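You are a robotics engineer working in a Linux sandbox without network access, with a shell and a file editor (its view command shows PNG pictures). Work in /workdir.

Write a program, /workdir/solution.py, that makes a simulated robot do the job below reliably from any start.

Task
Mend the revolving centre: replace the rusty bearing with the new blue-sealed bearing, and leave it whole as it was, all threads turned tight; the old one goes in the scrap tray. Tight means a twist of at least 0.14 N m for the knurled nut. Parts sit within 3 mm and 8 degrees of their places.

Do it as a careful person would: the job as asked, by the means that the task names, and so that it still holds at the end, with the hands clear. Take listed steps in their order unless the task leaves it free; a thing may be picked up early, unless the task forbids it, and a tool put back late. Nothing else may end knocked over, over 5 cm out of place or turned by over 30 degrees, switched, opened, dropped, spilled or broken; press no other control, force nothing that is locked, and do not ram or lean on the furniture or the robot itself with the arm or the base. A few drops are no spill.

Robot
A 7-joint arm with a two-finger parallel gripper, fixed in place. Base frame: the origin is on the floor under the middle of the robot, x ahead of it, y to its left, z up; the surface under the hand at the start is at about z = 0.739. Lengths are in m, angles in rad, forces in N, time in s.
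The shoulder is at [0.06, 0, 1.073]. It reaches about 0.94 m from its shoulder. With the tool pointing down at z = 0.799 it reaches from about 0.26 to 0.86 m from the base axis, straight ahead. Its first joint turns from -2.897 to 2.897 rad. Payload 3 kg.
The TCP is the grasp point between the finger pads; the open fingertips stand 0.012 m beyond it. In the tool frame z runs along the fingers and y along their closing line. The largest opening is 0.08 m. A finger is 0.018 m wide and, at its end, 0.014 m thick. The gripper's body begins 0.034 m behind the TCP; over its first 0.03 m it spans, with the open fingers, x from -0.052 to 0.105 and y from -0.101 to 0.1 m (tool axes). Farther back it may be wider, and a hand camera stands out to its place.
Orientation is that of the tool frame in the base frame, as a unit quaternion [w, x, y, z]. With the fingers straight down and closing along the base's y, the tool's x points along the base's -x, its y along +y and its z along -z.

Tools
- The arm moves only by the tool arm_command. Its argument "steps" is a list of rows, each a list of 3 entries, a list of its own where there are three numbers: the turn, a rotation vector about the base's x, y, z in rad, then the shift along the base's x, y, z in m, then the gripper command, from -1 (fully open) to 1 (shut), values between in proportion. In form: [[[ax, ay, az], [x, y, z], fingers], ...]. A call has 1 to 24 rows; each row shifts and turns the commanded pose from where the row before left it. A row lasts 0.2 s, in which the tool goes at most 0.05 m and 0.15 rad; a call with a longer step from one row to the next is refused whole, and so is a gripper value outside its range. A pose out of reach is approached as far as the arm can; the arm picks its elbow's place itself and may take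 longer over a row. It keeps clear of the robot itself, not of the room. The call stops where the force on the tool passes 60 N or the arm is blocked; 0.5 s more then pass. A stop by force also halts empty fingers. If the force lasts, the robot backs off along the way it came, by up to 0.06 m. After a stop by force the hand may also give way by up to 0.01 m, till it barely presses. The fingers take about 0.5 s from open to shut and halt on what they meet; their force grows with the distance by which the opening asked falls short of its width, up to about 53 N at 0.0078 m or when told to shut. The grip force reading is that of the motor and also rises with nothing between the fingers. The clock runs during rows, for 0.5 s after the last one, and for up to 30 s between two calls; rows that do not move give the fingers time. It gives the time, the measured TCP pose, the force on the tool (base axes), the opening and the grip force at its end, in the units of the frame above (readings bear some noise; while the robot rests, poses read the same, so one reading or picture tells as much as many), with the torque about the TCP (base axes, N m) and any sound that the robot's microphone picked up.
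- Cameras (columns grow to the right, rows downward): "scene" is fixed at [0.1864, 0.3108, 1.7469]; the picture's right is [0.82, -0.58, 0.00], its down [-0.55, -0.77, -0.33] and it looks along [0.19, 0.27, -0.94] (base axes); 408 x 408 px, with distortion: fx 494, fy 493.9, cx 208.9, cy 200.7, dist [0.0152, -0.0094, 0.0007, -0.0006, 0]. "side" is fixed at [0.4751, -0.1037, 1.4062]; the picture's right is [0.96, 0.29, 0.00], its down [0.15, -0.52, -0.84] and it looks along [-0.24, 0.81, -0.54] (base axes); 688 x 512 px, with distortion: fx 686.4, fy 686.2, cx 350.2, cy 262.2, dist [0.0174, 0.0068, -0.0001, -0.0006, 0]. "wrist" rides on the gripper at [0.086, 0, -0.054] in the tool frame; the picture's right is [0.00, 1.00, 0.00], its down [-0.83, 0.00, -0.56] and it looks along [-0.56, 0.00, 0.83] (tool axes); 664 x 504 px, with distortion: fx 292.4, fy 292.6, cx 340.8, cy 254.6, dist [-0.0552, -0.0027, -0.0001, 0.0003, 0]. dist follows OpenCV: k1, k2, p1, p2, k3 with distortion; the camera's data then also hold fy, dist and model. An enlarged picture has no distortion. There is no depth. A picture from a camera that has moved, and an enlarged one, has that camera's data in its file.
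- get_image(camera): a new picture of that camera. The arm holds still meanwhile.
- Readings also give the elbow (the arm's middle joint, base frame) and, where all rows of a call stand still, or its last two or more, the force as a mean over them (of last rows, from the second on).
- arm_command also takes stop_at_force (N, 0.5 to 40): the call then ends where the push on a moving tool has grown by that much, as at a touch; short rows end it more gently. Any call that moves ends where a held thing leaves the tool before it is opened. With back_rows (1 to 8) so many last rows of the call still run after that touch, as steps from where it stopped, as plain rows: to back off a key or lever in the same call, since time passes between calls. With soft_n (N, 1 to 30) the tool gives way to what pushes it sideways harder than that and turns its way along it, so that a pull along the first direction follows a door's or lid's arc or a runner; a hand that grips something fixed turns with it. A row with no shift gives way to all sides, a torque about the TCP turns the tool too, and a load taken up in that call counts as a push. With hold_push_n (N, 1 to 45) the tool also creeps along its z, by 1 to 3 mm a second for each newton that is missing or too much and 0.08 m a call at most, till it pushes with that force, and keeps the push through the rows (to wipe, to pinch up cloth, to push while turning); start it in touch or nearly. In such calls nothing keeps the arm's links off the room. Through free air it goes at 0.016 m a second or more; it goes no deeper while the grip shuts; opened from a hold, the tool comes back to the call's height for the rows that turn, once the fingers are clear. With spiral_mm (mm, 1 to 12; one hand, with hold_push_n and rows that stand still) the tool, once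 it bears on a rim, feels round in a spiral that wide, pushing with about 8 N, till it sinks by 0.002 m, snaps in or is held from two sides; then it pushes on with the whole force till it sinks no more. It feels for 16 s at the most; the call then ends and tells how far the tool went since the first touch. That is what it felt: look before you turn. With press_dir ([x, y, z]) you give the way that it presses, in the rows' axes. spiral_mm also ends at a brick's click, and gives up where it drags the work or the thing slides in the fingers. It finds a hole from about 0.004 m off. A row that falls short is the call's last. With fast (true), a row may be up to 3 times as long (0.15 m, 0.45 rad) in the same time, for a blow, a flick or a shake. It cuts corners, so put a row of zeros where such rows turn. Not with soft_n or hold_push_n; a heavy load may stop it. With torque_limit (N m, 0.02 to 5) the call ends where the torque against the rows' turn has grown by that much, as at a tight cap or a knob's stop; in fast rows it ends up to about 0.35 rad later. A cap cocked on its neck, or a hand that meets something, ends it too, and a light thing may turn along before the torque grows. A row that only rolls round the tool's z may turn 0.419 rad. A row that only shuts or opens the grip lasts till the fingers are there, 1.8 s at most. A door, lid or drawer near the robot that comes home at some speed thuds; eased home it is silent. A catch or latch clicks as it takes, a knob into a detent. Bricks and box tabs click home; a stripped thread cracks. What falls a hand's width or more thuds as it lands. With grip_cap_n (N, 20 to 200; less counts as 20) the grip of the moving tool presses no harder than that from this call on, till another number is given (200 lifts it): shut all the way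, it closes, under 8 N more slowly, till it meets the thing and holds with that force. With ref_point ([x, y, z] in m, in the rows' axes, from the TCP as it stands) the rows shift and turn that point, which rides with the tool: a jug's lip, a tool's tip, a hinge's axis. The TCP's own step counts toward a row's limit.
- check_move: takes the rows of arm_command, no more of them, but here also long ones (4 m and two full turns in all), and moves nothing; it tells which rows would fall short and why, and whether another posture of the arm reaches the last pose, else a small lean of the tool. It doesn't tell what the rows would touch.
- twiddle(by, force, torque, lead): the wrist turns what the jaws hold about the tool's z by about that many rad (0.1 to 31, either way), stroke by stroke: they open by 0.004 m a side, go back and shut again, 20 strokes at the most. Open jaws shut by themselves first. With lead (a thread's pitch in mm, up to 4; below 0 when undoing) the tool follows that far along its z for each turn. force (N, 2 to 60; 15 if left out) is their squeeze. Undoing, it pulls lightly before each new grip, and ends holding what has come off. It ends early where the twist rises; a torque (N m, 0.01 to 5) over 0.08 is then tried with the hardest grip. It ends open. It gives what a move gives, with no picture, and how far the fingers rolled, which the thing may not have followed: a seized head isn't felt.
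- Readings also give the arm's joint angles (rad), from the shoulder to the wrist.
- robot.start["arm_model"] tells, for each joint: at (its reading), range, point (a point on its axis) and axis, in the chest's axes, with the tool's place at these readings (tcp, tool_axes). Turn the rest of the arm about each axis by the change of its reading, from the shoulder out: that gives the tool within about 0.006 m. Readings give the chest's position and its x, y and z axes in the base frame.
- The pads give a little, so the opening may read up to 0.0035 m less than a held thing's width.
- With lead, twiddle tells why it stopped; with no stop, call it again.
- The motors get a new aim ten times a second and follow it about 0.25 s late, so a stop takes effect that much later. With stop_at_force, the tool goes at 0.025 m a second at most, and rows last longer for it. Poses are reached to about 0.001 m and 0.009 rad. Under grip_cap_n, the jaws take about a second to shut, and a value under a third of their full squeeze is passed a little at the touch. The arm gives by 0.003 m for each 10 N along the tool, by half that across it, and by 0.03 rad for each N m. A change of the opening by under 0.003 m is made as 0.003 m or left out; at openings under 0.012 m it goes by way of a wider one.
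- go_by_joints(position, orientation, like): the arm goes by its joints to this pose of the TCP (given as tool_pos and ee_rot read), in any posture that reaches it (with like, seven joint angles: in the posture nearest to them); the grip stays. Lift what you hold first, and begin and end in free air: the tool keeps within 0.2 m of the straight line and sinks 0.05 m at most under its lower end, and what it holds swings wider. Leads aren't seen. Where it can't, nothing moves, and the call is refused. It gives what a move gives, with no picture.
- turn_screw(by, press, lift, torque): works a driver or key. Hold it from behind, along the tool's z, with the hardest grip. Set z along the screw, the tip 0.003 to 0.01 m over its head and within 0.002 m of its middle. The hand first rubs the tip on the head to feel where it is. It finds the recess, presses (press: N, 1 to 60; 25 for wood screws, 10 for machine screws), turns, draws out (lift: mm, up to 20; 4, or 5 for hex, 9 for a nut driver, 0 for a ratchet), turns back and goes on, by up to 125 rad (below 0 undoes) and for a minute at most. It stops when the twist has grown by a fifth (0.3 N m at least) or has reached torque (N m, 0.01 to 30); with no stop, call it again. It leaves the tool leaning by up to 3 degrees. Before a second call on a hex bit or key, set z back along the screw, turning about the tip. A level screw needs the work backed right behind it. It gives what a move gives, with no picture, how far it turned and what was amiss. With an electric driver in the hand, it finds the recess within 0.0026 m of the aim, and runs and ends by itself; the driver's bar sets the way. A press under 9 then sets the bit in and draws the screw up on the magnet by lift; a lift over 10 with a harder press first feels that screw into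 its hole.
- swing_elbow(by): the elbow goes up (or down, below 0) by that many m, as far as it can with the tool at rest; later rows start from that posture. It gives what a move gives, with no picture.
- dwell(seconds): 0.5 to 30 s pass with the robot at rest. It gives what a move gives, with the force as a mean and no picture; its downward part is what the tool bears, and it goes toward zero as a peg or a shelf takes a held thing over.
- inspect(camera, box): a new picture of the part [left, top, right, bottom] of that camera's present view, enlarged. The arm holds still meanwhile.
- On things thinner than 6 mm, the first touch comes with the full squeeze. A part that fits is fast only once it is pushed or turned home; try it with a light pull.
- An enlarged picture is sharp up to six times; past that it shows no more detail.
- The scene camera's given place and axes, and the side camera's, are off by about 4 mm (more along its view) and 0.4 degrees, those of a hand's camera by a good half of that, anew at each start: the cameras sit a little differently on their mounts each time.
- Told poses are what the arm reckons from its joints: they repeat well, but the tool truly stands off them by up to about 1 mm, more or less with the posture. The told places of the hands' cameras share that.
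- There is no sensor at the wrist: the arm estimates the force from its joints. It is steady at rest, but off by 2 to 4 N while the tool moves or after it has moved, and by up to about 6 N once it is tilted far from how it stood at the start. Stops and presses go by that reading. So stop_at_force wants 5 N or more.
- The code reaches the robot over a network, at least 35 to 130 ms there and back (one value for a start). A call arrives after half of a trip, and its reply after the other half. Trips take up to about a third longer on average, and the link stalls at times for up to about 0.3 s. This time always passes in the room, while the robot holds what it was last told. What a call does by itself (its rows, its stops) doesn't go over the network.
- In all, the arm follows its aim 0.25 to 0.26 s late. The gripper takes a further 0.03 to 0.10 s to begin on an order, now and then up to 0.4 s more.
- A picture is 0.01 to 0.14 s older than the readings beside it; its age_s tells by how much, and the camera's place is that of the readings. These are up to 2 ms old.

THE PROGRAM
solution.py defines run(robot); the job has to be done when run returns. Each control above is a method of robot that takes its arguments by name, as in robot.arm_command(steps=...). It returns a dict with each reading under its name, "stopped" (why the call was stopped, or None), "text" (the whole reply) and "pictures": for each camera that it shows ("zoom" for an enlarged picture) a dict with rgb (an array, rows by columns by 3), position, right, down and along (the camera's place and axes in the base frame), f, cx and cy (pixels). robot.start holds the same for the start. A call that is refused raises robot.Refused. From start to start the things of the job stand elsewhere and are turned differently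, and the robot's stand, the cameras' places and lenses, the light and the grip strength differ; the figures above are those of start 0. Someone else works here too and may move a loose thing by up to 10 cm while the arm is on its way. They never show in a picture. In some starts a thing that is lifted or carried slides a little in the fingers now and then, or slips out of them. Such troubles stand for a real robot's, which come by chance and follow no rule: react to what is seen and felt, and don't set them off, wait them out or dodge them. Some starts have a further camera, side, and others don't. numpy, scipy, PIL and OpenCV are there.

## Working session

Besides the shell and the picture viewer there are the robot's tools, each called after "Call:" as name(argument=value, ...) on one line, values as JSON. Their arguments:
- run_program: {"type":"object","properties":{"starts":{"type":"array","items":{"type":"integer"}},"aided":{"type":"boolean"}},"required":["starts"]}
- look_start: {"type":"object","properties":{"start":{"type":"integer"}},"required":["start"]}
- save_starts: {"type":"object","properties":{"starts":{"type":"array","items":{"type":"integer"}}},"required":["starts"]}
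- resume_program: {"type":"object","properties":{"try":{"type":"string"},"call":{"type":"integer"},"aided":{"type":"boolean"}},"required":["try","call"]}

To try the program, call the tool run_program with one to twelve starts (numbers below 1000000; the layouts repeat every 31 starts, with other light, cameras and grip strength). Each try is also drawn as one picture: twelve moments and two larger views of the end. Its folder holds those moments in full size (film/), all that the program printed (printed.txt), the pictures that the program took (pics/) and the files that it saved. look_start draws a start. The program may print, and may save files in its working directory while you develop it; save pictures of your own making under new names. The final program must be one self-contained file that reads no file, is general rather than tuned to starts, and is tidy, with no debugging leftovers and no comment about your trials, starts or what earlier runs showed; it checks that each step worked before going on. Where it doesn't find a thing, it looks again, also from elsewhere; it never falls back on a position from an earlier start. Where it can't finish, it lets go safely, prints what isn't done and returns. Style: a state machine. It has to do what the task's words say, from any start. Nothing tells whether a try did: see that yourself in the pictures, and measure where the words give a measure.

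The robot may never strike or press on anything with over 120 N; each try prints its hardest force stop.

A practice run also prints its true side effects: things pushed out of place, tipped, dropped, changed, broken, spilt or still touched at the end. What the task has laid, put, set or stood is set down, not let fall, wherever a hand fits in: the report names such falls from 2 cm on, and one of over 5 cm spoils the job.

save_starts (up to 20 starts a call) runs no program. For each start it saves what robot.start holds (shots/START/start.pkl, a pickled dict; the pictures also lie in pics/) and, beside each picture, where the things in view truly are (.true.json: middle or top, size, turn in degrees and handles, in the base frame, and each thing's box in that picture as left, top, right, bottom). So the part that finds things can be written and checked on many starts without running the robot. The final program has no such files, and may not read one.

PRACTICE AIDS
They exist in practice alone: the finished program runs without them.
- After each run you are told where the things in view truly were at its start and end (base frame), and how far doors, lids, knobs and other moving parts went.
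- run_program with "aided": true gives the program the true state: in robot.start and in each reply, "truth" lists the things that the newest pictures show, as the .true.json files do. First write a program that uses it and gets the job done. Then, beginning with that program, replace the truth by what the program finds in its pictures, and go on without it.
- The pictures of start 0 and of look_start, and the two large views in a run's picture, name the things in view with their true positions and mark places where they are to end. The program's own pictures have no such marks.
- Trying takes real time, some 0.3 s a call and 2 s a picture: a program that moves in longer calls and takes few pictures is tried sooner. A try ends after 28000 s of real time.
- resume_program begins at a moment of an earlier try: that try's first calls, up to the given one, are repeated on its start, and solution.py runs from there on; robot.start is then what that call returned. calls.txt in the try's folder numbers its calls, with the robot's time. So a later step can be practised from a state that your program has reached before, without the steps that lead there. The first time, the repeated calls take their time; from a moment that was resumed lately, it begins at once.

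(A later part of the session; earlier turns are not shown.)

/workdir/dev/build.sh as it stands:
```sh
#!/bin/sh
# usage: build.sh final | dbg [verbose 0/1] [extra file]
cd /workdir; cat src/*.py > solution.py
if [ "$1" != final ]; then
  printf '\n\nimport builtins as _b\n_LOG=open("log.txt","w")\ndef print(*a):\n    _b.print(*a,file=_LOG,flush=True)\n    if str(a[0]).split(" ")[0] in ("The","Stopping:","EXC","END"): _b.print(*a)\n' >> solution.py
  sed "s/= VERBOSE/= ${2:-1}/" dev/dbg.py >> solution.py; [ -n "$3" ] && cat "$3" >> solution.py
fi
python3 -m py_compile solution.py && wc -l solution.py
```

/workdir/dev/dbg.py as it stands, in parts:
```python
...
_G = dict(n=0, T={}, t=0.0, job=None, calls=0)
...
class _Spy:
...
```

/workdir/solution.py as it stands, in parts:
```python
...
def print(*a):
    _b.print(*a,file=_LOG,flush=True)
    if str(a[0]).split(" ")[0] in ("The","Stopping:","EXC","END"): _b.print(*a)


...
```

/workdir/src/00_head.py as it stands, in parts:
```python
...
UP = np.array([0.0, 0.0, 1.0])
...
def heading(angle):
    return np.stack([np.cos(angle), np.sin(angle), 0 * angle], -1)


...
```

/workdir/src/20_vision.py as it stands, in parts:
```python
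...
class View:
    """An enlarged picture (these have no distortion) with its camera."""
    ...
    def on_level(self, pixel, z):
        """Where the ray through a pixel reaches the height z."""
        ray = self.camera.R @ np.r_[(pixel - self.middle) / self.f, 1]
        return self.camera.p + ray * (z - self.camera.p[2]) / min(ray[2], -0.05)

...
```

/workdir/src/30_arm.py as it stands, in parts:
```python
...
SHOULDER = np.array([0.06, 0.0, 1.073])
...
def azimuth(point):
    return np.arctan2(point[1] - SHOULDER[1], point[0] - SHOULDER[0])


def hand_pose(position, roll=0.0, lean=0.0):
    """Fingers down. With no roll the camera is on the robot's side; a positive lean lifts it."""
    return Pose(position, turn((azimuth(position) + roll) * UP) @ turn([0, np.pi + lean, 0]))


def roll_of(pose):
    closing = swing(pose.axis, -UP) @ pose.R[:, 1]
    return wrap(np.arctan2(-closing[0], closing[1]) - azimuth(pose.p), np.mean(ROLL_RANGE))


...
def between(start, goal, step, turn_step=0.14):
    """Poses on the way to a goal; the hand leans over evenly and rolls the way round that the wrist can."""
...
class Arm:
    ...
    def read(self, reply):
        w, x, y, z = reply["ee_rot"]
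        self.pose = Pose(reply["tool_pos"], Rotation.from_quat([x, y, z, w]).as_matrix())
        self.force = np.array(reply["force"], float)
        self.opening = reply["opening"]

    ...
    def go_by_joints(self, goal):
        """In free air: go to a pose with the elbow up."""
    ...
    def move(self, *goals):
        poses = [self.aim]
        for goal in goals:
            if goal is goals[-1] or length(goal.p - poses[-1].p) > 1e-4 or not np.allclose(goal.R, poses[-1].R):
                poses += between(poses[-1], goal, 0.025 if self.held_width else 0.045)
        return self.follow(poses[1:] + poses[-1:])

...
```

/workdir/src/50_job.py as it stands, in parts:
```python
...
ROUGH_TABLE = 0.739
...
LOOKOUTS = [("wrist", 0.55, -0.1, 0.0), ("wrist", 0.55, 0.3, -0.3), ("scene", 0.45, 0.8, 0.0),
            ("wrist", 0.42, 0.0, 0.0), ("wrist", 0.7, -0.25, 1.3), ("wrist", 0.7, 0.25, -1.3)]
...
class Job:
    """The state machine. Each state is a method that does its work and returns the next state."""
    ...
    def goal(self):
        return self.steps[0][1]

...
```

```bash
cd /workdir && grep -v '^     \.' runs/023_start17/log.txt | sed 's/  */ /g; s/\[ /[/g' | cut -c1-170 | head -150
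```

```text
SURVEY t=0 c=0 cpu=1 head PARKED 
 fit v1 calibrate 0.94 mid [185. 534. 1064.3] tilt 0.0 tool [2. 1. -5.8] cpu 0.2
 col v2 find_fixture 0.67 (array([607.3, 289.2, 739. ]), 148) ([0.107, 0.774, 0.84], -32.0)
 fit v3 find_fixture 0.00 mid [587.8 269.7 828.4] tilt 0.0 tool [167.2 -452.1 269.8] cpu 0.2
 col v2 find_fixture 0.70 (array([749.1, 406. , 739. ]), -34) ([0.107, 0.774, 0.84], -32.0)
 fit v4 find_fixture 0.00 mid [729.6 386.5 828.4] tilt 0.0 tool [21. -563.4 270.1] cpu 0.1
 col v2 find_fixture 0.78 (array([108.2, 766.9, 739. ]), 144) ([0.107, 0.774, 0.84], -32.0)
 fit v5 find_fixture 0.84 mid [107.1 773.8 840.3] tilt 0.0 tool [-213. 131.5 259.2] cpu 0.2
 col v2 find_fixture 0.80 (array([106.6, 772.5, 733. ]), 146) ([0.107, 0.774, 0.84], -32.0)
 col v2 find_tray 0.91 (array([385.2, 653.7, 733. ]), 148) ([0.383, 0.65, 0.75], -32.0)
 col v2 find_tray 0.91 (array([385.8, 654.7, 733. ]), 148) ([0.383, 0.65, 0.75], -32.0)
 col v2 find_leaflet 0.58 (array([238. , 1008.4, 733. ]), -28) None
 fit v6 find_lying 0.53 mid [31.5 67.2 6.4] tilt 0.3 tool [-285.4 116.2 326. ] true [-0.1 0.2 107. ] tilt 0 @6 cpu 1.2
LOCATE t=11 c=12 cpu=3 head PARKED true [-0.1 0.2 107. ] tilt 0 @11
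 fit v8 measure 0.80 mid [0.2 -0.2 107.1] tilt 0.0 tool [1.3 0.6 105.1] true [-0.1 0.2 107. ] tilt 0 @14 cpu 0.2
GRIP t=14 c=14 cpu=4 head PARKED true [-0.4 0.4 107.3] tilt 0 @14
 fit v9 measure_hold 0.75 mid [0. 0.1 107.5] tilt 0.0 tool [0.7 0.4 69.9] true [-0.4 0.4 107.3] tilt 0 @20 cpu 0.3
PULL_OFF t=20 c=21 cpu=4 head PARKED true [-0.4 0.4 107.3] tilt 0 @20
SET_DOWN t=30 c=27 cpu=4 head PARKED true [-0.4 0.4 165.3] tilt 0 @30
 fit v10 measure_hold 0.76 mid [-80.2 -140.2 52.7] tilt 0.2 tool [0.5 0.4 69.9] true [-80.4 -139.6 52.3] tilt 0 @34 cpu 0.3
LET_GO t=36 c=31 cpu=5 head PARKED true [-80.4 -139.6 40.3] tilt 0 @36
LOCATE t=39 c=34 cpu=5 head PARKED true [-81.4 -139.6 40.3] tilt 0 @39
 fit v11 measure 0.85 mid [-81.1 -140.5 40.1] tilt 0.0 tool [1. -0.3 115.9] true [-81.4 -139.6 40.3] tilt 0 @41 cpu 0.2
LOCATE t=41 c=36 cpu=5 knurled nut PARKED 
 fit v12 measure 0.72 mid [0. 0.2 113.4] tilt 0.0 tool [-0.6 0.2 35. ] true [-0.4 0.4 113.3] tilt 0 @44 cpu 0.2
GRIP t=44 c=38 cpu=5 knurled nut PARKED true [-0.4 0.3 113.3] tilt 0 @44
 fit v13 measure_hold 0.80 mid [-0.1 -0.1 113.5] tilt 0.2 tool [0.5 0.1 14.8] true [-0.4 0.3 113.3] tilt 0 @50 cpu 0.3
UNSCREW t=50 c=44 cpu=6 knurled nut PARKED true [-0.4 0.3 113.3] tilt 0 @50
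PULL_OFF t=106 c=74 cpu=6 knurled nut PARKED true [0.6 0.3 120.3] tilt 0 @106
SET_DOWN t=107 c=75 cpu=6 knurled nut PARKED true [0.6 0.3 127.3] tilt 0 @107
 fit v14 measure_hold 0.85 mid [79.6 -140.7 18.1] tilt 0.0 tool [-0.2 0. 14. ] true [79.6 -140.7 17.3] tilt 0 @113 cpu 0.3
LET_GO t=115 c=79 cpu=6 knurled nut PARKED true [80.6 -139.7 6.3] tilt 0 @115
LOCATE t=118 c=82 cpu=6 knurled nut PARKED true [80.6 -139.7 6.3] tilt 0 @118
 fit v15 measure 0.77 mid [80.2 -140.2 6.3] tilt 0.0 tool [0.1 0. 47.6] true [80.6 -139.7 6.3] tilt 0 @124 cpu 0.3
LOCATE t=124 c=84 cpu=7 red-sealed bearing PARKED true [-0.4 0.3 100.3] tilt 0 @113
 fit v16 measure 0.86 mid [0.1 0.2 100.1] tilt 0.0 tool [0.2 0.2 38.7] true [-0.4 0.3 100.3] tilt 0 @126 cpu 0.2
GRIP t=126 c=86 cpu=7 red-sealed bearing PARKED true [-0.4 0.2 100.2] tilt 0 @126
 fit v17 measure_hold 0.87 mid [0.1 -0.7 100.4] tilt 0.0 tool [1.1 0. 10.6] true [0.6 0.2 100.2] tilt 0 @131 cpu 0.3
PULL_OFF t=131 c=90 cpu=8 red-sealed bearing PARKED true [0.6 0.2 100.2] tilt 0 @131
SET_DOWN t=137 c=94 cpu=8 red-sealed bearing PARKED true [-0.4 -0.8 124.2] tilt 0 @137
 fit v18 measure_hold 0.88 mid [-219.4 -79.1 19.8] tilt 0.0 tool [1. 0.1 10.6] true [-219.4 -78.8 19.2] tilt 1 @144 cpu 0.4
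LET_GO t=146 c=98 cpu=8 red-sealed bearing PARKED true [-219.4 -78.8 6.2] tilt 0 @146
LOCATE t=149 c=101 cpu=8 red-sealed bearing PARKED true [-218.4 -78.8 5.2] tilt 0 @149
 fit v19 measure 0.88 mid [-219. -79.3 5.2] tilt 0.0 tool [0.4 -0.1 48.2] true [-218.4 -78.8 5.2] tilt 0 @151 cpu 0.3
LOCATE t=151 c=103 cpu=9 spacer PARKED true [-0.4 0.2 87.2] tilt 0 @144
 fit v20 measure 0.92 mid [-0. -0.2 87.2] tilt 0.0 tool [0.3 0.9 54.6] true [-0.4 0.2 87.2] tilt 0 @155 cpu 0.2
GRIP t=155 c=105 cpu=9 spacer PARKED true [-0.4 0.3 87.1] tilt 0 @155
 fit v21 measure_hold 0.89 mid [-0.3 -0.4 87.2] tilt 0.0 tool [0. 0.1 14.1] true [-0.4 0.3 87.1] tilt 0 @160 cpu 0.3
PULL_OFF t=160 c=111 cpu=10 spacer PARKED true [-0.4 0.3 87.1] tilt 0 @160
SET_DOWN t=169 c=117 cpu=10 spacer PARKED true [-0.4 0.3 127.1] tilt 0 @169
 fit v22 measure_hold 0.90 mid [59.8 -220. 20.8] tilt 0.0 tool [-0.1 0.1 14.2] true [59.6 -219.7 20.1] tilt 1 @176 cpu 0.3
LET_GO t=178 c=121 cpu=10 spacer PARKED true [59.6 -219.7 8.1] tilt 0 @178
LOCATE t=181 c=124 cpu=10 spacer PARKED true [59.6 -220.7 8.1] tilt 0 @181
 fit v23 measure 0.90 mid [59.4 -221.2 8.5] tilt 0.1 tool [-0.6 -0.5 51.8] true [59.6 -220.7 8.1] tilt 0 @183 cpu 0.3
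LOCATE t=183 c=126 cpu=11 rusty bearing SCRAPPED true [-0.4 0.3 73.1] tilt 0 @176
 fit v24 measure 0.87 mid [-0.1 -0.3 73. ] tilt 0.0 tool [-0.2 -0.2 65.9] true [-0.4 0.3 73.1] tilt 0 @186 cpu 0.2
GRIP t=186 c=128 cpu=11 rusty bearing SCRAPPED true [-0.3 0.5 73.1] tilt 0 @186
 fit v25 measure_hold 0.81 mid [0.2 -0.3 73.1] tilt 0.0 tool [-0.1 0.1 14.5] true [-0.3 0.5 73.1] tilt 0 @192 cpu 0.4
PULL_OFF t=192 c=133 cpu=11 rusty bearing SCRAPPED true [-0.3 0.5 73.1] tilt 0 @192
SET_DOWN t=210 c=145 cpu=11 rusty bearing SCRAPPED true [-0.3 0.5 125.1] tilt 0 @210
The rusty bearing slipped out of the fingers.
LET_GO t=212 c=146 cpu=12 rusty bearing SCRAPPED true [178.7 -28.5 11.1] tilt 11 @212
LOCATE t=214 c=148 cpu=12 rusty bearing SCRAPPED true [175.7 -34.5 6.1] tilt 0 @214
 fit v26 measure 0.01 mid [197.8 -68.7 8. ] tilt 1.1 tool [-14.6 -3.8 80.2] true [175.7 -34.5 6.1] tilt 0 @216 cpu 0.4
SEARCH t=216 c=150 cpu=12 rusty bearing SCRAPPED true [175.7 -34.5 6.1] tilt 0 @216
 col v27 find_tray 0.90 (array([383.6, 652.8, 732.9]), 149) ([0.383, 0.65, 0.75], -32.0)
 col v27 find_tray 0.90 (array([383.1, 652.2, 732.9]), 148) ([0.383, 0.65, 0.75], -32.0)
 col v27 find_leaflet 0.58 (array([237.3, 1006. , 732.9]), -28) ([0.235, 1.008, 0.865], -27.0)
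 fit v28 find_on_spindle 0.27 mid [-4.6 -5.6 68.5] tilt 13.1 tool [-215.1 84.4 261.9] true [175.7 -34.5 6.1] tilt 0 @220 cpu 0.5
 fit v29 find_lying 0.85 mid [174.9 -35.2 6.1] tilt 0.2 tool [-215.5 -98.5 325.6] true [175.7 -34.5 6.1] tilt 0 @220 cpu 1.1
 fit v30 find_lying 0.52 mid [30.7 67.2 6.2] tilt 0.3 tool [-293. 60.5 324.3] true [175.7 -34.5 6.1] tilt 0 @220 cpu 1.2
 fit v31 find_lying 0.90 mid [-81.7 -140.6 40.2] tilt 0.3 tool [-69.8 137.5 324.7] true [175.7 -34.5 6.1] tilt 0 @220 cpu 1.8
 fit v32 find_lying 0.75 mid [79.3 -141.1 8.3] tilt 1.6 tool [-95.3 -21.6 323.1] true [175.7 -34.5 6.1] tilt 0 @220 cpu 1.0
 fit v33 find_lying 0.84 mid [-219.9 -79.2 5.2] tilt 0.2 tool [-107.6 283.7 323.5] true [175.7 -34.5 6.1] tilt 0 @220 cpu 1.1
 fit v34 find_lying 0.81 mid [59.1 -221.1 8.7] tilt 0.2 tool [-13.2 -14.7 324.9] true [175.7 -34.5 6.1] tilt 0 @220 cpu 1.0
LOCATE t=220 c=160 cpu=21 rusty bearing SCRAPPED true [175.7 -34.5 6.1] tilt 0 @220
 fit v35 measure 0.89 mid [176. -35. 5.9] tilt 0.3 tool [-0.1 0.1 82. ] true [175.7 -34.5 6.1] tilt 0 @233 cpu 0.3
GRIP t=233 c=163 cpu=21 rusty bearing SCRAPPED true [175.7 -34.5 6.1] tilt 0 @233
 fit v36 measure_hold 0.87 mid [176.4 -35.2 6.2] tilt 0.0 tool [0.4 0.1 14.5] true [176.7 -34.5 6.1] tilt 0 @241 cpu 0.4
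SET_DOWN t=241 c=170 cpu=22 rusty bearing SCRAPPED true [176.7 -34.5 6.1] tilt 0 @241
 col v37 find_tray 0.83 (array([404. , 654.9, 732.9]), 58) ([0.383, 0.65, 0.75], -32.0)
 col v37 find_tray 0.83 (array([404. , 654.7, 732.9]), 58) ([0.383, 0.65, 0.75], -32.0)
 col v38 find_tray 0.91 (array([383.2, 649.6, 732.9]), 148) ([0.383, 0.65, 0.75], -32.0)
 col v38 find_tray 0.91 (array([383.4, 649.8, 732.9]), 148) ([0.383, 0.65, 0.75], -32.0)
 col v39 find_tray 0.91 (array([383.3, 649.8, 732.9]), 148) ([0.383, 0.65, 0.75], -32.0)
 col v39 find_tray 0.91 (array([383.3, 649.9, 732.9]), 148) ([0.383, 0.65, 0.75], -32.0)
 fit v40 measure_hold 0.86 mid [276.3 -123.5 51.9] tilt 0.0 tool [0.2 0.1 14.5] true [276.7 -123.5 52.1] tilt 0 @250 cpu 0.3
LET_GO t=254 c=179 cpu=23 rusty bearing SCRAPPED true [276.7 -122.5 12.1] tilt 0 @254
LOCATE t=257 c=182 cpu=23 rusty bearing SCRAPPED true [276.7 -122.5 12.1] tilt 0 @257
 fit v41 measure 0.86 mid [276.6 -122.9 12. ] tilt 0.1 tool [-0.6 -0.7 81.3] true [276.7 -122.5 12.1] tilt 0 @259 cpu 0.3
 col v42 find_tray 0.94 (array([383. , 649.2, 732.9]), -32) ([0.383, 0.65, 0.75], -32.0)
 col v42 find_tray 0.94 (array([382.7, 649.3, 732.9]), 148) ([0.383, 0.65, 0.75], -32.0)
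LOCATE t=259 c=185 cpu=24 blue-sealed bearing FITTED true [31.7 67.5 6.1] tilt 0 @259
 fit v43 measure 0.46 mid [31.6 67.4 6. ] tilt 0.2 tool [-90.7 -0.9 122.2] true [31.7 67.5 6.1] tilt 0 @263 cpu 0.3
 fit v44 measure 0.88 mid [31.4 67.3 6. ] tilt 0.2 tool [-32.1 -51.8 122. ] true [31.7 67.5 6.1] tilt 0 @266 cpu 0.3
GRIP t=266 c=189 cpu=25 blue-sealed bearing FITTED true [31.7 67.5 6.1] tilt 0 @266
DRAG t=266 c=189 cpu=27 blue-sealed bearing FITTED true [31.7 67.5 6.1] tilt 0 @266
LET_GO t=281 c=194 cpu=27 blue-sealed bearing FITTED true [77.7 48.5 6.1] tilt 0 @281
LOCATE t=282 c=195 cpu=27 blue-sealed bearing FITTED true [77.7 48.5 6.1] tilt 0 @282
 fit v45 measure 0.91 mid [76.9 48. 5.9] tilt 0.2 tool [-89.5 1.3 122.7] true [77.7 48.5 6.1] tilt 0 @285 cpu 0.3
GRIP t=285 c=197 cpu=28 blue-sealed bearing FITTED true [77.7 48.5 6.1] tilt 0 @285
 fit v46 measure_hold 0.87 mid [77.3 47.8 5.9] tilt 0.0 tool [6.3 0. 14.6] true [77.7 48.5 6.1] tilt 0 @296 cpu 0.3
SET_DOWN t=296 c=202 cpu=31 blue-sealed bearing FITTED true [77.7 48.5 6.1] tilt 0 @296
 fit v47 measure_hold 0.86 mid [140.2 -219.9 19.2] tilt 0.0 tool [6.4 0.1 14.6] true [140.7 -219.5 19.1] tilt 0 @304 cpu 0.4
LET_GO t=306 c=206 cpu=31 blue-sealed bearing FITTED true [140.7 -219.5 6.1] tilt 0 @306
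LOCATE t=309 c=209 cpu=31 blue-sealed bearing FITTED true [140.7 -219.5 6.1] tilt 0 @309
 fit v48 measure 0.88 mid [141.1 -220. 6. ] tilt 0.2 tool [1.1 -0.3 49.2] true [140.7 -219.5 6.1] tilt 0 @312 cpu 0.3
GRIP t=312 c=211 cpu=32 blue-sealed bearing FITTED true [140.7 -219.5 6.1] tilt 0 @312
 fit v49 measure_hold 0.89 mid [141.3 -220.2 6.2] tilt 0.0 tool [1.1 -0. 15. ] true [141.7 -219.5 6.1] tilt 0 @317 cpu 0.3
OFFER_UP t=317 c=215 cpu=32 blue-sealed bearing FITTED true [141.7 -219.5 6.1] tilt 0 @317
 fit v50 measure_hold 0.84 mid [1.1 0.7 126.6] tilt 0.0 tool [0.8 0. 15.2] true [1.7 1.5 126.1] tilt 0 @322 cpu 0.3
PRESS_HOME t=328 c=222 cpu=33 blue-sealed bearing FITTED true [-0.3 0.5 102.1] tilt 0 @328
LET_GO t=346 c=234 cpu=33 blue-sealed bearing FITTED true [0.7 0.5 73.1] tilt 0 @346
LOCATE t=349 c=237 cpu=33 blue-sealed bearing FITTED true [0.7 0.5 73.1] tilt 0 @349
 fit v51 measure 0.85 mid [0.1 0.3 73.1] tilt 0.0 tool [-0.7 0.5 65.8] true [0.7 0.5 73.1] tilt 0 @350 cpu 0.2
LOCATE t=350 c=239 cpu=33 spacer FITTED true [59.7 -220.5 8.1] tilt 0 @233
 fit v52 measure 0.90 mid [59.5 -221. 7.9] tilt 0.0 tool [-0.4 0.2 52.3] true [59.7 -220.5 8.1] tilt 0 @355 cpu 0.2
GRIP t=355 c=242 cpu=33 spacer FITTED true [59.7 -220.5 8.1] tilt 0 @355
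 fit v53 measure_hold 0.85 mid [59.9 -221.3 8.2] tilt 0.0 tool [0.5 0. 14.2] true [59.7 -220.5 8.1] tilt 0 @360 cpu 0.3
OFFER_UP t=360 c=247 cpu=34 spacer FITTED true [59.7 -220.5 8.1] tilt 0 @360
 fit v54 measure_hold 0.83 mid [0.2 -0. 127.5] tilt 0.0 tool [0.3 0.1 14.3] true [0.7 0.5 127.1] tilt 0 @365 cpu 0.3
PRESS_HOME t=368 c=251 cpu=34 spacer FITTED true [0.7 0.5 103.1] tilt 0 @368
LET_GO t=377 c=257 cpu=34 spacer FITTED true [0.7 0.5 87.1] tilt 0 @377
LOCATE t=379 c=260 cpu=34 spacer FITTED true [0.7 0.5 87.1] tilt 0 @379
 fit v55 measure 0.86 mid [-0. -0. 87.2] tilt 0.2 tool [-0.4 0.2 53.2] true [0.7 0.5 87.1] tilt 0 @381 cpu 0.2
LOCATE t=381 c=262 cpu=35 red-sealed bearing FITTED true [-218.3 -78.5 5.1] tilt 0 @220
 fit v56 measure 0.87 mid [-218.8 -79. 5.1] tilt 0.1 tool [-0.5 0.1 44.1] true [-218.3 -78.5 5.1] tilt 0 @386 cpu 0.3
GRIP t=386 c=265 cpu=35 red-sealed bearing FITTED true [-218.3 -78.5 5.1] tilt 0 @386
 fit v57 measure_hold 0.85 mid [-218.4 -79.9 5.4] tilt 0.0 tool [0.7 0.1 13.2] true [-218.3 -79.5 5.1] tilt 0 @392 cpu 0.3
OFFER_UP t=392 c=270 cpu=36 red-sealed bearing FITTED true [-218.3 -79.5 5.1] tilt 0 @392
 fit v58 measure_hold 0.83 mid [0.6 0.4 124.3] tilt 0.0 tool [0.6 0.1 13.2] true [0.7 0.5 124.1] tilt 0 @396 cpu 0.3
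PRESS_HOME t=400 c=274 cpu=36 red-sealed bearing FITTED true [0.7 0.5 110.1] tilt 0 @400
LET_GO t=407 c=279 cpu=36 red-sealed bearing FITTED true [-0.3 0.5 100.1] tilt 0 @407
LOCATE t=410 c=282 cpu=36 red-sealed bearing FITTED true [-0.3 0.5 100.1] tilt 0 @410
 fit v59 measure 0.82 mid [-0.1 0.3 100.1] tilt 0.2 tool [0.2 0.6 38.5] true [-0.3 0.5 100.1] tilt 0 @411 cpu 0.2
LOCATE t=411 c=284 cpu=37 knurled nut FITTED true [80.7 -139.5 6.1] tilt 0 @365
 fit v60 measure 0.73 mid [80.2 -140.1 5.9] tilt 0.2 tool [-1.2 -0.8 49.4] true [80.7 -139.5 6.1] tilt 0 @416 cpu 0.3
GRIP t=416 c=287 cpu=37 knurled nut FITTED true [80.7 -139.5 6.1] tilt 0 @416
 fit v61 measure_hold 0.84 mid [80.2 -140.3 6.5] tilt 0.0 tool [0.1 0.1 13.8] true [80.7 -139.5 6.1] tilt 0 @421 cpu 0.3
OFFER_UP t=421 c=291 cpu=37 knurled nut FITTED true [80.7 -139.5 6.1] tilt 0 @421
 fit v62 measure_hold 0.86 mid [0.4 0.9 125.4] tilt 0.0 tool [-0.4 0.1 14.1] true [0.7 1.5 125.1] tilt 0 @425 cpu 0.2
LET_GO t=432 c=299 cpu=38 knurled nut FITTED true [-0.3 0.5 117.1] tilt 0 @432
LOCATE t=434 c=302 cpu=38 knurled nut FITTED true [-0.3 0.5 117.1] tilt 0 @434
 fit v63 measure 0.76 mid [-0.1 0.1 117.6] tilt 0.5 tool [-0.4 0.7 37.2] true [-0.3 0.5 117.1] tilt 0 @436 cpu 0.2
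RUN_DOWN t=436 c=304 cpu=38 knurled nut FITTED true [-0.3 0.5 117.1] tilt 0 @436
LET_GO t=527 c=360 cpu=38 knurled nut FITTED true [-0.3 0.5 111.1] tilt 0 @527
LOCATE t=530 c=363 cpu=38 knurled nut FITTED true [-0.3 0.5 111.1] tilt 0 @530
 fit v64 measure 0.74 mid [0.3 0.3 111.3] tilt 0.4 tool [-0.3 -0.1 37.3] true [-0.3 0.5 111.1] tilt 0 @531 cpu 0.2
TIGHTEN t=531 c=365 cpu=39 knurled nut FITTED true [-0.3 0.5 111.1] tilt 0 @531
The yaw after twiddle -169.0
```

```bash
cd /workdir && cat > /tmp/x1.py <<'EOF'

def run(robot):
    j = _G['job'] = Job(_Spy(robot)); arm=j.arm
    scene = View(j.eyes.lenses["scene"])
    middle = azimuth(scene.on_level(scene.middle, ROUGH_TABLE))
    print('The middle',middle, azimuth(arm.pose.p), roll_of(arm.pose))
    def gj(goal,like=True):
        x, y, z, w = Rotation.from_matrix(goal.R).as_quat().tolist()
        kw=dict(like=[float(azimuth(goal.p)), 0.1, 0.0, 2.0, 0.0, 1.0, -float(roll_of(goal))]) if like else {}
        try:
            r=j.robot.go_by_joints(position=goal.p.tolist(), orientation=[w, x, y, z], **kw); arm.read(r); arm.aim=arm.pose
            print('The ok',np.round(r['joint angles'],2).tolist(),r['elbow'],r['t']); return True
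        except robot.Refused as e:
            print('The refused',e); return False
    hand = hand_pose(SHOULDER + 0.55 * heading(middle -0.1) - 0.015 * UP, 0)
    gj(hand)
    gj(arm.pose)
    if not gj(hand):
        for p in between(arm.aim,hand,0.045)[2::3]:
            arm.move(p)
            if gj(hand): break
    for camera, reach, aside, roll in LOOKOUTS+LOOKOUTS[:1]:
        gj(hand_pose(SHOULDER + reach * heading(middle + aside) - 0.015 * UP, roll))
EOF
dev/build.sh dbg 1 /tmp/x1.py
```

```text
1477 solution.py
```

Call:
run_program(starts=[13,16,20,30,44], aided=true)

```text
start 13: the program ran to its end; ended at 5 s after 16 calls; force stops 0; side effects: none; picture: runs/024_start13/film.png
truly, at the start (base frame, m): blue-sealed bearing middle [0.215, 0.596, 0.742], turned 13.0 degrees; centre head middle [0.054, 0.706, 0.843], turned -8.0 degrees; scrap top [0.357, 0.706, 0.742], turned -8.0 degrees
truly, at the end (base frame, m): blue-sealed bearing middle [0.215, 0.596, 0.742], turned 13.0 degrees; centre head middle [0.054, 0.706, 0.843], turned -8.0 degrees; scrap top [0.357, 0.706, 0.742], turned -8.0 degrees
The middle 1.418507483848982 2.152956933951179 -2.152956933951179
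The refused it found no way there; nothing moved
The refused it found no way there; nothing moved
The refused it found no way there; nothing moved
The refused it found no way there; nothing moved
The refused it found no way there; nothing moved
The refused it found no way there; nothing moved
The refused it found no way there; nothing moved
The refused it found no way there; nothing moved
The refused it found no way there; nothing moved
The refused it found no way there; nothing moved
The refused it found no way there; nothing moved
The refused it found no way there; nothing moved
The refused it found no way there; nothing moved

start 16: the program ran to its end; ended at 22 s after 10 calls; force stops 0; side effects: none; picture: runs/024_start16/film.png
truly, at the start (base frame, m): blue-sealed bearing middle [0.717, -0.011, 0.752], turned 106.0 degrees; centre head middle [0.725, 0.174, 0.853], turned -102.0 degrees; scrap top [0.702, -0.128, 0.752], turned -102.0 degrees
truly, at the end (base frame, m): blue-sealed bearing middle [0.717, -0.011, 0.752], turned 106.0 degrees; centre head middle [0.725, 0.174, 0.853], turned -102.0 degrees; scrap top [0.702, -0.128, 0.752], turned -102.0 degrees; scrap tray middle [0.702, -0.128, 0.763], turned -102.0 degrees; centre leaflet middle [0.948, 0.005, 0.878], turned -98.0 degrees
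The middle 0.11937162261712253 -0.6908144310345877 0.6888144317012539
The ok [0.1, 0.02, -0.08, 2.08, -0.0, 1.04, 0.0] [0.148, 0.0021, 1.387] 2.7
The ok [0.1, 0.02, -0.08, 2.08, -0.0, 1.04, 0.0] [0.148, 0.0021, 1.387] 4.3
The ok [0.1, 0.02, -0.08, 2.08, -0.0, 1.04, 0.0] [0.149, 0.002, 1.387] 5.0
The ok [0.1, 0.02, -0.08, 2.08, -0.0, 1.04, 0.0] [0.149, 0.002, 1.387] 5.8
The ok [0.3, 0.02, 0.12, 2.08, 0.0, 1.04, 0.3] [0.1411, 0.035, 1.3869] 7.9
The ok [0.8, -0.28, 0.11, 2.41, 0.04, 1.01, -0.03] [0.0479, 0.001, 1.3988] 10.1
The ok [-0.09, -0.38, 0.2, 2.5, 0.09, 1.02, -0.07] [0.0199, 0.0199, 1.3959] 12.3
The ok [-0.15, 0.49, 0.02, 1.41, -0.01, 1.23, -1.29] [0.28, -0.0311, 1.3132] 14.8
The ok [0.48, 0.5, -0.14, 1.4, 0.07, 1.24, 1.26] [0.2639, 0.092, 1.3109] 19.0
The ok [0.13, 0.02, -0.11, 2.08, 0.0, 1.04, -0.0] [0.1481, 0.0021, 1.3881] 21.5

start 20: the program ran to its end; ended at 22 s after 10 calls; force stops 0; side effects: none; picture: runs/024_start20/film.png
truly, at the start (base frame, m): blue-sealed bearing middle [0.346, 0.624, 0.752], turned 69.0 degrees; centre head middle [0.321, 0.753, 0.853], turned -41.0 degrees; scrap top [0.574, 0.587, 0.752], turned -41.0 degrees
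truly, at the end (base frame, m): blue-sealed bearing middle [0.346, 0.624, 0.752], turned 69.0 degrees; centre head middle [0.321, 0.753, 0.853], turned -41.0 degrees; scrap top [0.574, 0.587, 0.752], turned -41.0 degrees; scrap tray middle [0.574, 0.587, 0.763], turned -41.0 degrees
The middle 1.124002204992471 1.8348964760677766 -1.8348964760677766
The ok [0.84, 0.02, 0.19, 2.08, -0.0, 1.04, 0.0] [0.1071, 0.075, 1.3871] 3.0
The ok [0.84, 0.02, 0.19, 2.08, -0.0, 1.04, 0.0] [0.1071, 0.075, 1.3871] 4.0
The ok [0.84, 0.02, 0.19, 2.08, -0.0, 1.04, 0.0] [0.1071, 0.075, 1.3871] 5.1
The ok [0.84, 0.02, 0.19, 2.08, -0.0, 1.04, 0.0] [0.1071, 0.075, 1.3871] 6.1
The ok [1.02, 0.02, 0.4, 2.08, -0.02, 1.04, 0.32] [0.0752, 0.0882, 1.3871] 7.8
The ok [1.87, -0.28, 0.06, 2.41, 0.02, 1.01, -0.01] [0.058, -0.0091, 1.399] 10.0
The ok [0.92, -0.38, 0.19, 2.5, 0.08, 1.02, -0.07] [0.023, -0.0231, 1.397] 12.3
The ok [0.85, 0.5, 0.03, 1.41, -0.01, 1.24, -1.29] [0.2048, 0.169, 1.312] 14.9
The ok [1.44, 0.49, -0.09, 1.41, 0.04, 1.24, 1.28] [0.0952, 0.2199, 1.3119] 19.1
The ok [1.12, 0.02, -0.1, 2.08, 0.0, 1.04, -0.0] [0.1048, 0.075, 1.387] 21.6

start 30: the program ran to its end; ended at 21 s after 10 calls; force stops 0; side effects: none; picture: runs/024_start30/film.png
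truly, at the start (base frame, m): blue-sealed bearing middle [0.41, 0.586, 0.741], turned 0.0 degrees; centre head middle [0.387, 0.699, 0.842], turned -42.0 degrees; scrap top [0.52, 0.649, 0.741], turned -40.0 degrees
truly, at the end (base frame, m): blue-sealed bearing middle [0.41, 0.586, 0.741], turned 0.0 degrees; centre head middle [0.387, 0.699, 0.842], turned -42.0 degrees; scrap top [0.52, 0.649, 0.741], turned -40.0 degrees; scrap tray middle [0.52, 0.649, 0.752], turned -40.0 degrees
The middle 1.1215598689441562 1.7686609897704169 -1.7686609897704166
The ok [0.84, 0.02, 0.18, 2.08, -0.01, 1.04, 0.01] [0.1071, 0.075, 1.387] 2.8
The ok [0.84, 0.02, 0.18, 2.08, -0.01, 1.04, 0.01] [0.1071, 0.075, 1.387] 3.8
The ok [0.84, 0.02, 0.18, 2.08, -0.01, 1.04, 0.01] [0.1071, 0.075, 1.387] 4.8
The ok [0.84, 0.02, 0.18, 2.08, -0.01, 1.04, 0.01] [0.1071, 0.075, 1.387] 5.8
The ok [1.02, 0.02, 0.4, 2.08, -0.01, 1.04, 0.31] [0.0758, 0.0881, 1.387] 7.6
The ok [1.87, -0.28, 0.05, 2.41, 0.02, 1.01, -0.01] [0.058, -0.009, 1.399] 9.8
The ok [0.92, -0.38, 0.19, 2.5, 0.09, 1.02, -0.07] [0.0221, -0.023, 1.397] 12.0
The ok [0.84, 0.49, 0.04, 1.41, -0.02, 1.24, -1.28] [0.206, 0.1681, 1.3121] 14.7
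The ok [1.44, 0.5, -0.08, 1.41, 0.04, 1.24, 1.28] [0.097, 0.2201, 1.312] 18.9
The ok [1.11, 0.02, -0.09, 2.08, 0.0, 1.04, 0.0] [0.1049, 0.0749, 1.388] 21.4

start 44: the program ran to its end; ended at 19 s after 10 calls; force stops 0; side effects: none; picture: runs/024_start44/film.png
truly, at the start (base frame, m): blue-sealed bearing middle [0.215, 0.596, 0.742], turned 13.0 degrees; centre head middle [0.054, 0.706, 0.843], turned -8.0 degrees; scrap top [0.357, 0.706, 0.742], turned -8.0 degrees
truly, at the end (base frame, m): blue-sealed bearing middle [0.215, 0.596, 0.742], turned 13.0 degrees; centre head middle [0.054, 0.706, 0.843], turned -8.0 degrees; scrap top [0.357, 0.706, 0.742], turned -8.0 degrees; scrap tray middle [0.357, 0.706, 0.753], turned -8.0 degrees
The middle 1.6048323596799123 0.9647115712950806 -0.9647115712950807
The ok [1.24, 0.02, 0.27, 2.08, -0.0, 1.04, 0.0] [0.0671, 0.0891, 1.3871] 2.2
The ok [1.24, 0.02, 0.27, 2.08, -0.0, 1.04, 0.0] [0.0671, 0.088, 1.3869] 3.5
The ok [1.24, 0.02, 0.27, 2.08, -0.0, 1.04, 0.0] [0.0671, 0.088, 1.3869] 4.8
The ok [1.24, 0.02, 0.27, 2.08, -0.0, 1.04, 0.0] [0.0671, 0.088, 1.3869] 6.2
The ok [1.41, 0.02, 0.5, 2.08, -0.01, 1.05, 0.31] [0.0341, 0.085, 1.387] 8.1
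The refused it found no way there; nothing moved
The ok [1.29, -0.39, 0.3, 2.5, 0.13, 1.02, -0.11] [0.023, -0.0388, 1.395] 9.9
The ok [1.31, 0.49, 0.06, 1.41, -0.03, 1.24, -1.29] [0.1129, 0.2159, 1.312] 12.4
The ok [1.89, 0.49, -0.04, 1.41, 0.02, 1.24, 1.29] [-0.0059, 0.2119, 1.312] 16.7
The ok [1.54, 0.02, -0.04, 2.08, -0.0, 1.04, 0.0] [0.066, 0.088, 1.3871] 19.2
```

```bash
cd /workdir && cat runs/024_start13/log.txt | cut -c1-220 | head -30
```

```text
The middle 1.418507483848982 2.152956933951179 -2.152956933951179
The refused it found no way there; nothing moved
The refused it found no way there; nothing moved
The refused it found no way there; nothing moved
     . 1 arm_com 4 t2.5 [ -76.   391.9 1106.7] lag [18.2  9.4 -2.9] F [1.3 0.5 1.1] Tz -0.07 o80.0 g0 j [ 0.3 -1.4  1.   2.3  1.   1.8  0.7] out of reach, approached as far as the arm can: row 3 (row 3: the arm would mee
The refused it found no way there; nothing moved
     . 2 arm_com 5 t3.9 [ -55.1  402.3 1102.9] lag [106.6  55.3 -18.7] F [ 1.1  1.2 -0.9] Tz 0.00 o80.0 g0 j [ 0.  -1.7  0.9  2.3  1.2  2.1  0.4] out of reach, approached as far as the arm can: row 1 (row 1: the arm woul
The refused it found no way there; nothing moved
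     . 3 arm_com 7 t4.7 [ -53.5  402.6 1102.9] lag [214.4 111.2 -38.3] F [ 0.6  1.5 -1.2] Tz -0.10 o80.0 g0 j [ 0.  -1.7  0.9  2.3  1.2  2.1  0.4] out of reach, approached as far as the arm can: row 1 (row 1: the arm wou
The refused it found no way there; nothing moved
The refused it found no way there; nothing moved
The refused it found no way there; nothing moved
The refused it found no way there; nothing moved
The refused it found no way there; nothing moved
The refused it found no way there; nothing moved
The refused it found no way there; nothing moved
The refused it found no way there; nothing moved
```

View /workdir/runs/024_start13/film.png

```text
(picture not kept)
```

```bash
cd /workdir && grep -h "out of reach" runs/024_start13/log.txt | sed 's/.*out of reach/out of reach/' ; grep -h "out of reach" runs/022_start13/log.txt runs/022_start26/log.txt | cut -c1-400 | head -20; cat runs/024_start13/calls.txt | head -20 | cut -c1-300
```

```text
out of reach, approached as far as the arm can: row 3 (row 3: the arm would meet the robot's body; short by 0.021 m and 0.07 rad)
out of reach, approached as far as the arm can: row 1 (row 1: the arm would meet the robot's body; short by 0.012 m and 0.035 rad)
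out of reach, approached as far as the arm can: row 1 (row 1: the arm would meet the robot's body; short by 0.04 m and 0.122 rad)
     . 2 arm_com 11 t3.3 [ -75.8  391.9 1106.5] lag [273.1 140.7 -48.5] F [1.  1.3 0.6] Tz -0.03 o50.0 g0 j [ 0.3 -1.4  1.   2.3  1.   1.8  0.7] out of reach, approached as far as the arm can: row 3 (row 3: the arm would meet the robot's body; short by 0.021 m and 0.07 rad)
     . 3 arm_com 9 t4.6 [ -57.9  401.1 1103.6] lag [255.2 131.5 -45.6] F [ 1.3  0.1 -1.5] Tz -0.10 o50.0 g0 j [ 0.1 -1.7  0.9  2.3  1.2  2.1  0.5] out of reach, approached as far as the arm can: row 1 (row 1: the arm would meet the robot's body; short by 0.018 m and 0.052 rad)
     . 4 arm_com 8 t5.4 [ -57.9  401.  1103.7] lag [255.2 131.6 -45.7] F [ 0.6  0.1 -1.1] Tz -0.12 o50.0 g0 j [ 0.1 -1.7  0.9  2.3  1.2  2.1  0.5] out of reach, approached as far as the arm can: row 1 (row 1: the arm would meet the robot's body; short by 0.042 m and 0.14 rad)
     . 5 arm_com 8 t6.1 [ -57.9  401.  1103.7] lag [255.2 131.6 -45.7] F [ 0.6  0.  -1.1] Tz -0.12 o50.0 g0 j [ 0.1 -1.7  0.9  2.3  1.2  2.1  0.5] out of reach, approached as far as the arm can: row 1 (row 1: the arm would meet the robot's body; short by 0.042 m and 0.14 rad)
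     . 175 arm_com 10 t262.9 [-337.1 -453.5  321.4] lag [-39.5 -55.6   0.6] F [ 0.3  1.1 -0.4] Tz 0.11 o80.0 g0 j [ 0.3  0.9  2.1  2.4 -0.8  1.4  0.7] out of reach, approached as far as the arm can: row 7 (row 7: the arm would meet the robot's body; short by 0.028 m and 0.087 rad)
     . 176 arm_com 4 t264.9 [-363.7 -491.   322. ] lag [-12.9 -18.1   0. ] F [ 0.1  1.3 -1.4] Tz -0.16 o80.0 g0 j [ 0.8  1.6  2.1  2.4 -1.2  1.9  1. ] out of reach, approached as far as the arm can: row 2 (row 2: the arm would meet the robot's body; short by 0.023 m and 0.07 rad)
1 2.5 s arm_command
2 3.9 s arm_command
3 4.7 s arm_command
```

```bash
cd /workdir && cat > /tmp/x1.py <<'EOF'

def run(robot):
    j = _G['job'] = Job(_Spy(robot)); arm=j.arm
    scene = View(j.eyes.lenses["scene"])
    middle = azimuth(scene.on_level(scene.middle, ROUGH_TABLE))
    print('The middle',middle, azimuth(arm.pose.p), roll_of(arm.pose), robot.start['elbow'])
    def gj(goal,like=True):
        x, y, z, w = Rotation.from_matrix(goal.R).as_quat().tolist()
        kw=dict(like=[float(azimuth(goal.p)), 0.1, 0.0, 2.0, 0.0, 1.0, -float(roll_of(goal))]) if like else {}
        try:
            r=j.robot.go_by_joints(position=goal.p.tolist(), orientation=[w, x, y, z], **kw); arm.read(r); arm.aim=arm.pose
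            print('The ok',np.round(r['joint angles'],2).tolist(),r['elbow'],r['t']); return True
        except robot.Refused as e:
            print('The refused',e); return False
    hand = hand_pose(SHOULDER + 0.55 * heading(middle -0.1) - 0.015 * UP, 0)
    for d in [[0,0,0.001],[.15,0,0],[-.15,0,0],[0,.15,0],[0,-.15,0],[0,0,.1],[0,0,-.1],(0.15*heading(azimuth(arm.pose.p))).tolist(),(hand.p-arm.pose.p).tolist()]:
        print('The',np.round(d,2).tolist(),robot.check_move(steps=[[[0,0,0],d,-1]])['text'][:300])
    r=robot.swing_elbow(by=0.2); arm.read(r); print('The',r['text'])
    gj(hand)
    gj(hand,False)
    gj(hand)
    for a in np.arange(1.6,2.8,0.15):
        print('The',a); gj(hand_pose(SHOULDER + 0.45 * heading(a) - 0.015 * UP, 0))
EOF
dev/build.sh dbg 1 /tmp/x1.py
```

```text
1477 solution.py
```

Call:
run_program(starts=[13], aided=true)

```text
start 13: the program ran to its end; ended at 6 s after 21 calls; force stops 0; side effects: none; picture: runs/025_start13/film.png
truly, at the start (base frame, m): blue-sealed bearing middle [0.215, 0.596, 0.742], turned 13.0 degrees; centre head middle [0.054, 0.706, 0.843], turned -8.0 degrees; scrap top [0.357, 0.706, 0.742], turned -8.0 degrees
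truly, at the end (base frame, m): blue-sealed bearing middle [0.215, 0.596, 0.742], turned 13.0 degrees; centre head middle [0.054, 0.706, 0.843], turned -8.0 degrees; scrap top [0.357, 0.706, 0.742], turned -8.0 degrees
The middle 1.418507483848982 2.152956933951179 -2.152956933951179 [-0.085, -0.1282, 1.336]
The [0.0, 0.0, 0.0] every row is in reach
The [0.15, 0.0, 0.0] would fall short: row 1 (row 1: the arm would meet the robot's body; short by 0.03 m and 0.0 rad; another posture of the arm reaches the last pose)
The [-0.15, 0.0, 0.0] every row is in reach
The [0.0, 0.15, 0.0] every row is in reach
The [0.0, -0.15, 0.0] would fall short: row 1 (row 1: the arm would meet the robot's body; short by 0.13 m and 0.0 rad; no clear posture reaches the last pose from here)
The [0.0, 0.0, 0.1] every row is in reach
The [0.0, 0.0, -0.1] every row is in reach
The [-0.08, 0.13, 0.0] every row is in reach
The [0.36, 0.19, -0.07] would fall short: row 1 (row 1: the arm would meet the robot's body; short by 0.31 m and 0.0 rad; another posture of the arm reaches the last pose)
The t: 1.6
tool_pos: [-0.1671, 0.345, 1.1234]
ee_rot: [0.0, 0.0, 1.0, 0.001]
force: [-0.1, 0.5, -0.4]
torque: [-0.3, 0.12, -0.12]
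opening: 0.08
grasp_force: 0.0
joint angles: [1.257, -0.641, 0.75, 2.37, 0.436, 1.297, 1.775]
elbow: [-0.037, -0.116, 1.3621]
out of reach, approached as far as the arm can: row 1
chest position: [0.0, 0.0002, 1.0729]
chest axes: [[1.0, 0.0, 0.0001], [0.0, 1.0, 0.0], [-0.0001, 0.0, 1.0]]
The refused it found no way there; nothing moved
The refused it found no way there; nothing moved
The refused it found no way there; nothing moved
The 1.6
The refused it found no way there; nothing moved
The 1.75
The refused it found no way there; nothing moved
The 1.9
The refused it found no way there; nothing moved
The 2.05
The refused it found no way there; nothing moved
The 2.1999999999999997
The refused it found no way there; nothing moved
The 2.3499999999999996
The refused it found no way there; nothing moved
The 2.4999999999999996
The ok [2.15, -0.3, 0.34, 2.41, 0.11, 1.01, -0.09] [0.0459, -0.029, 1.3979] 5.3
The 2.6499999999999995
The ok [2.21, -0.3, 0.42, 2.41, 0.14, 1.02, -0.11] [0.047, -0.038, 1.397] 6.2
```

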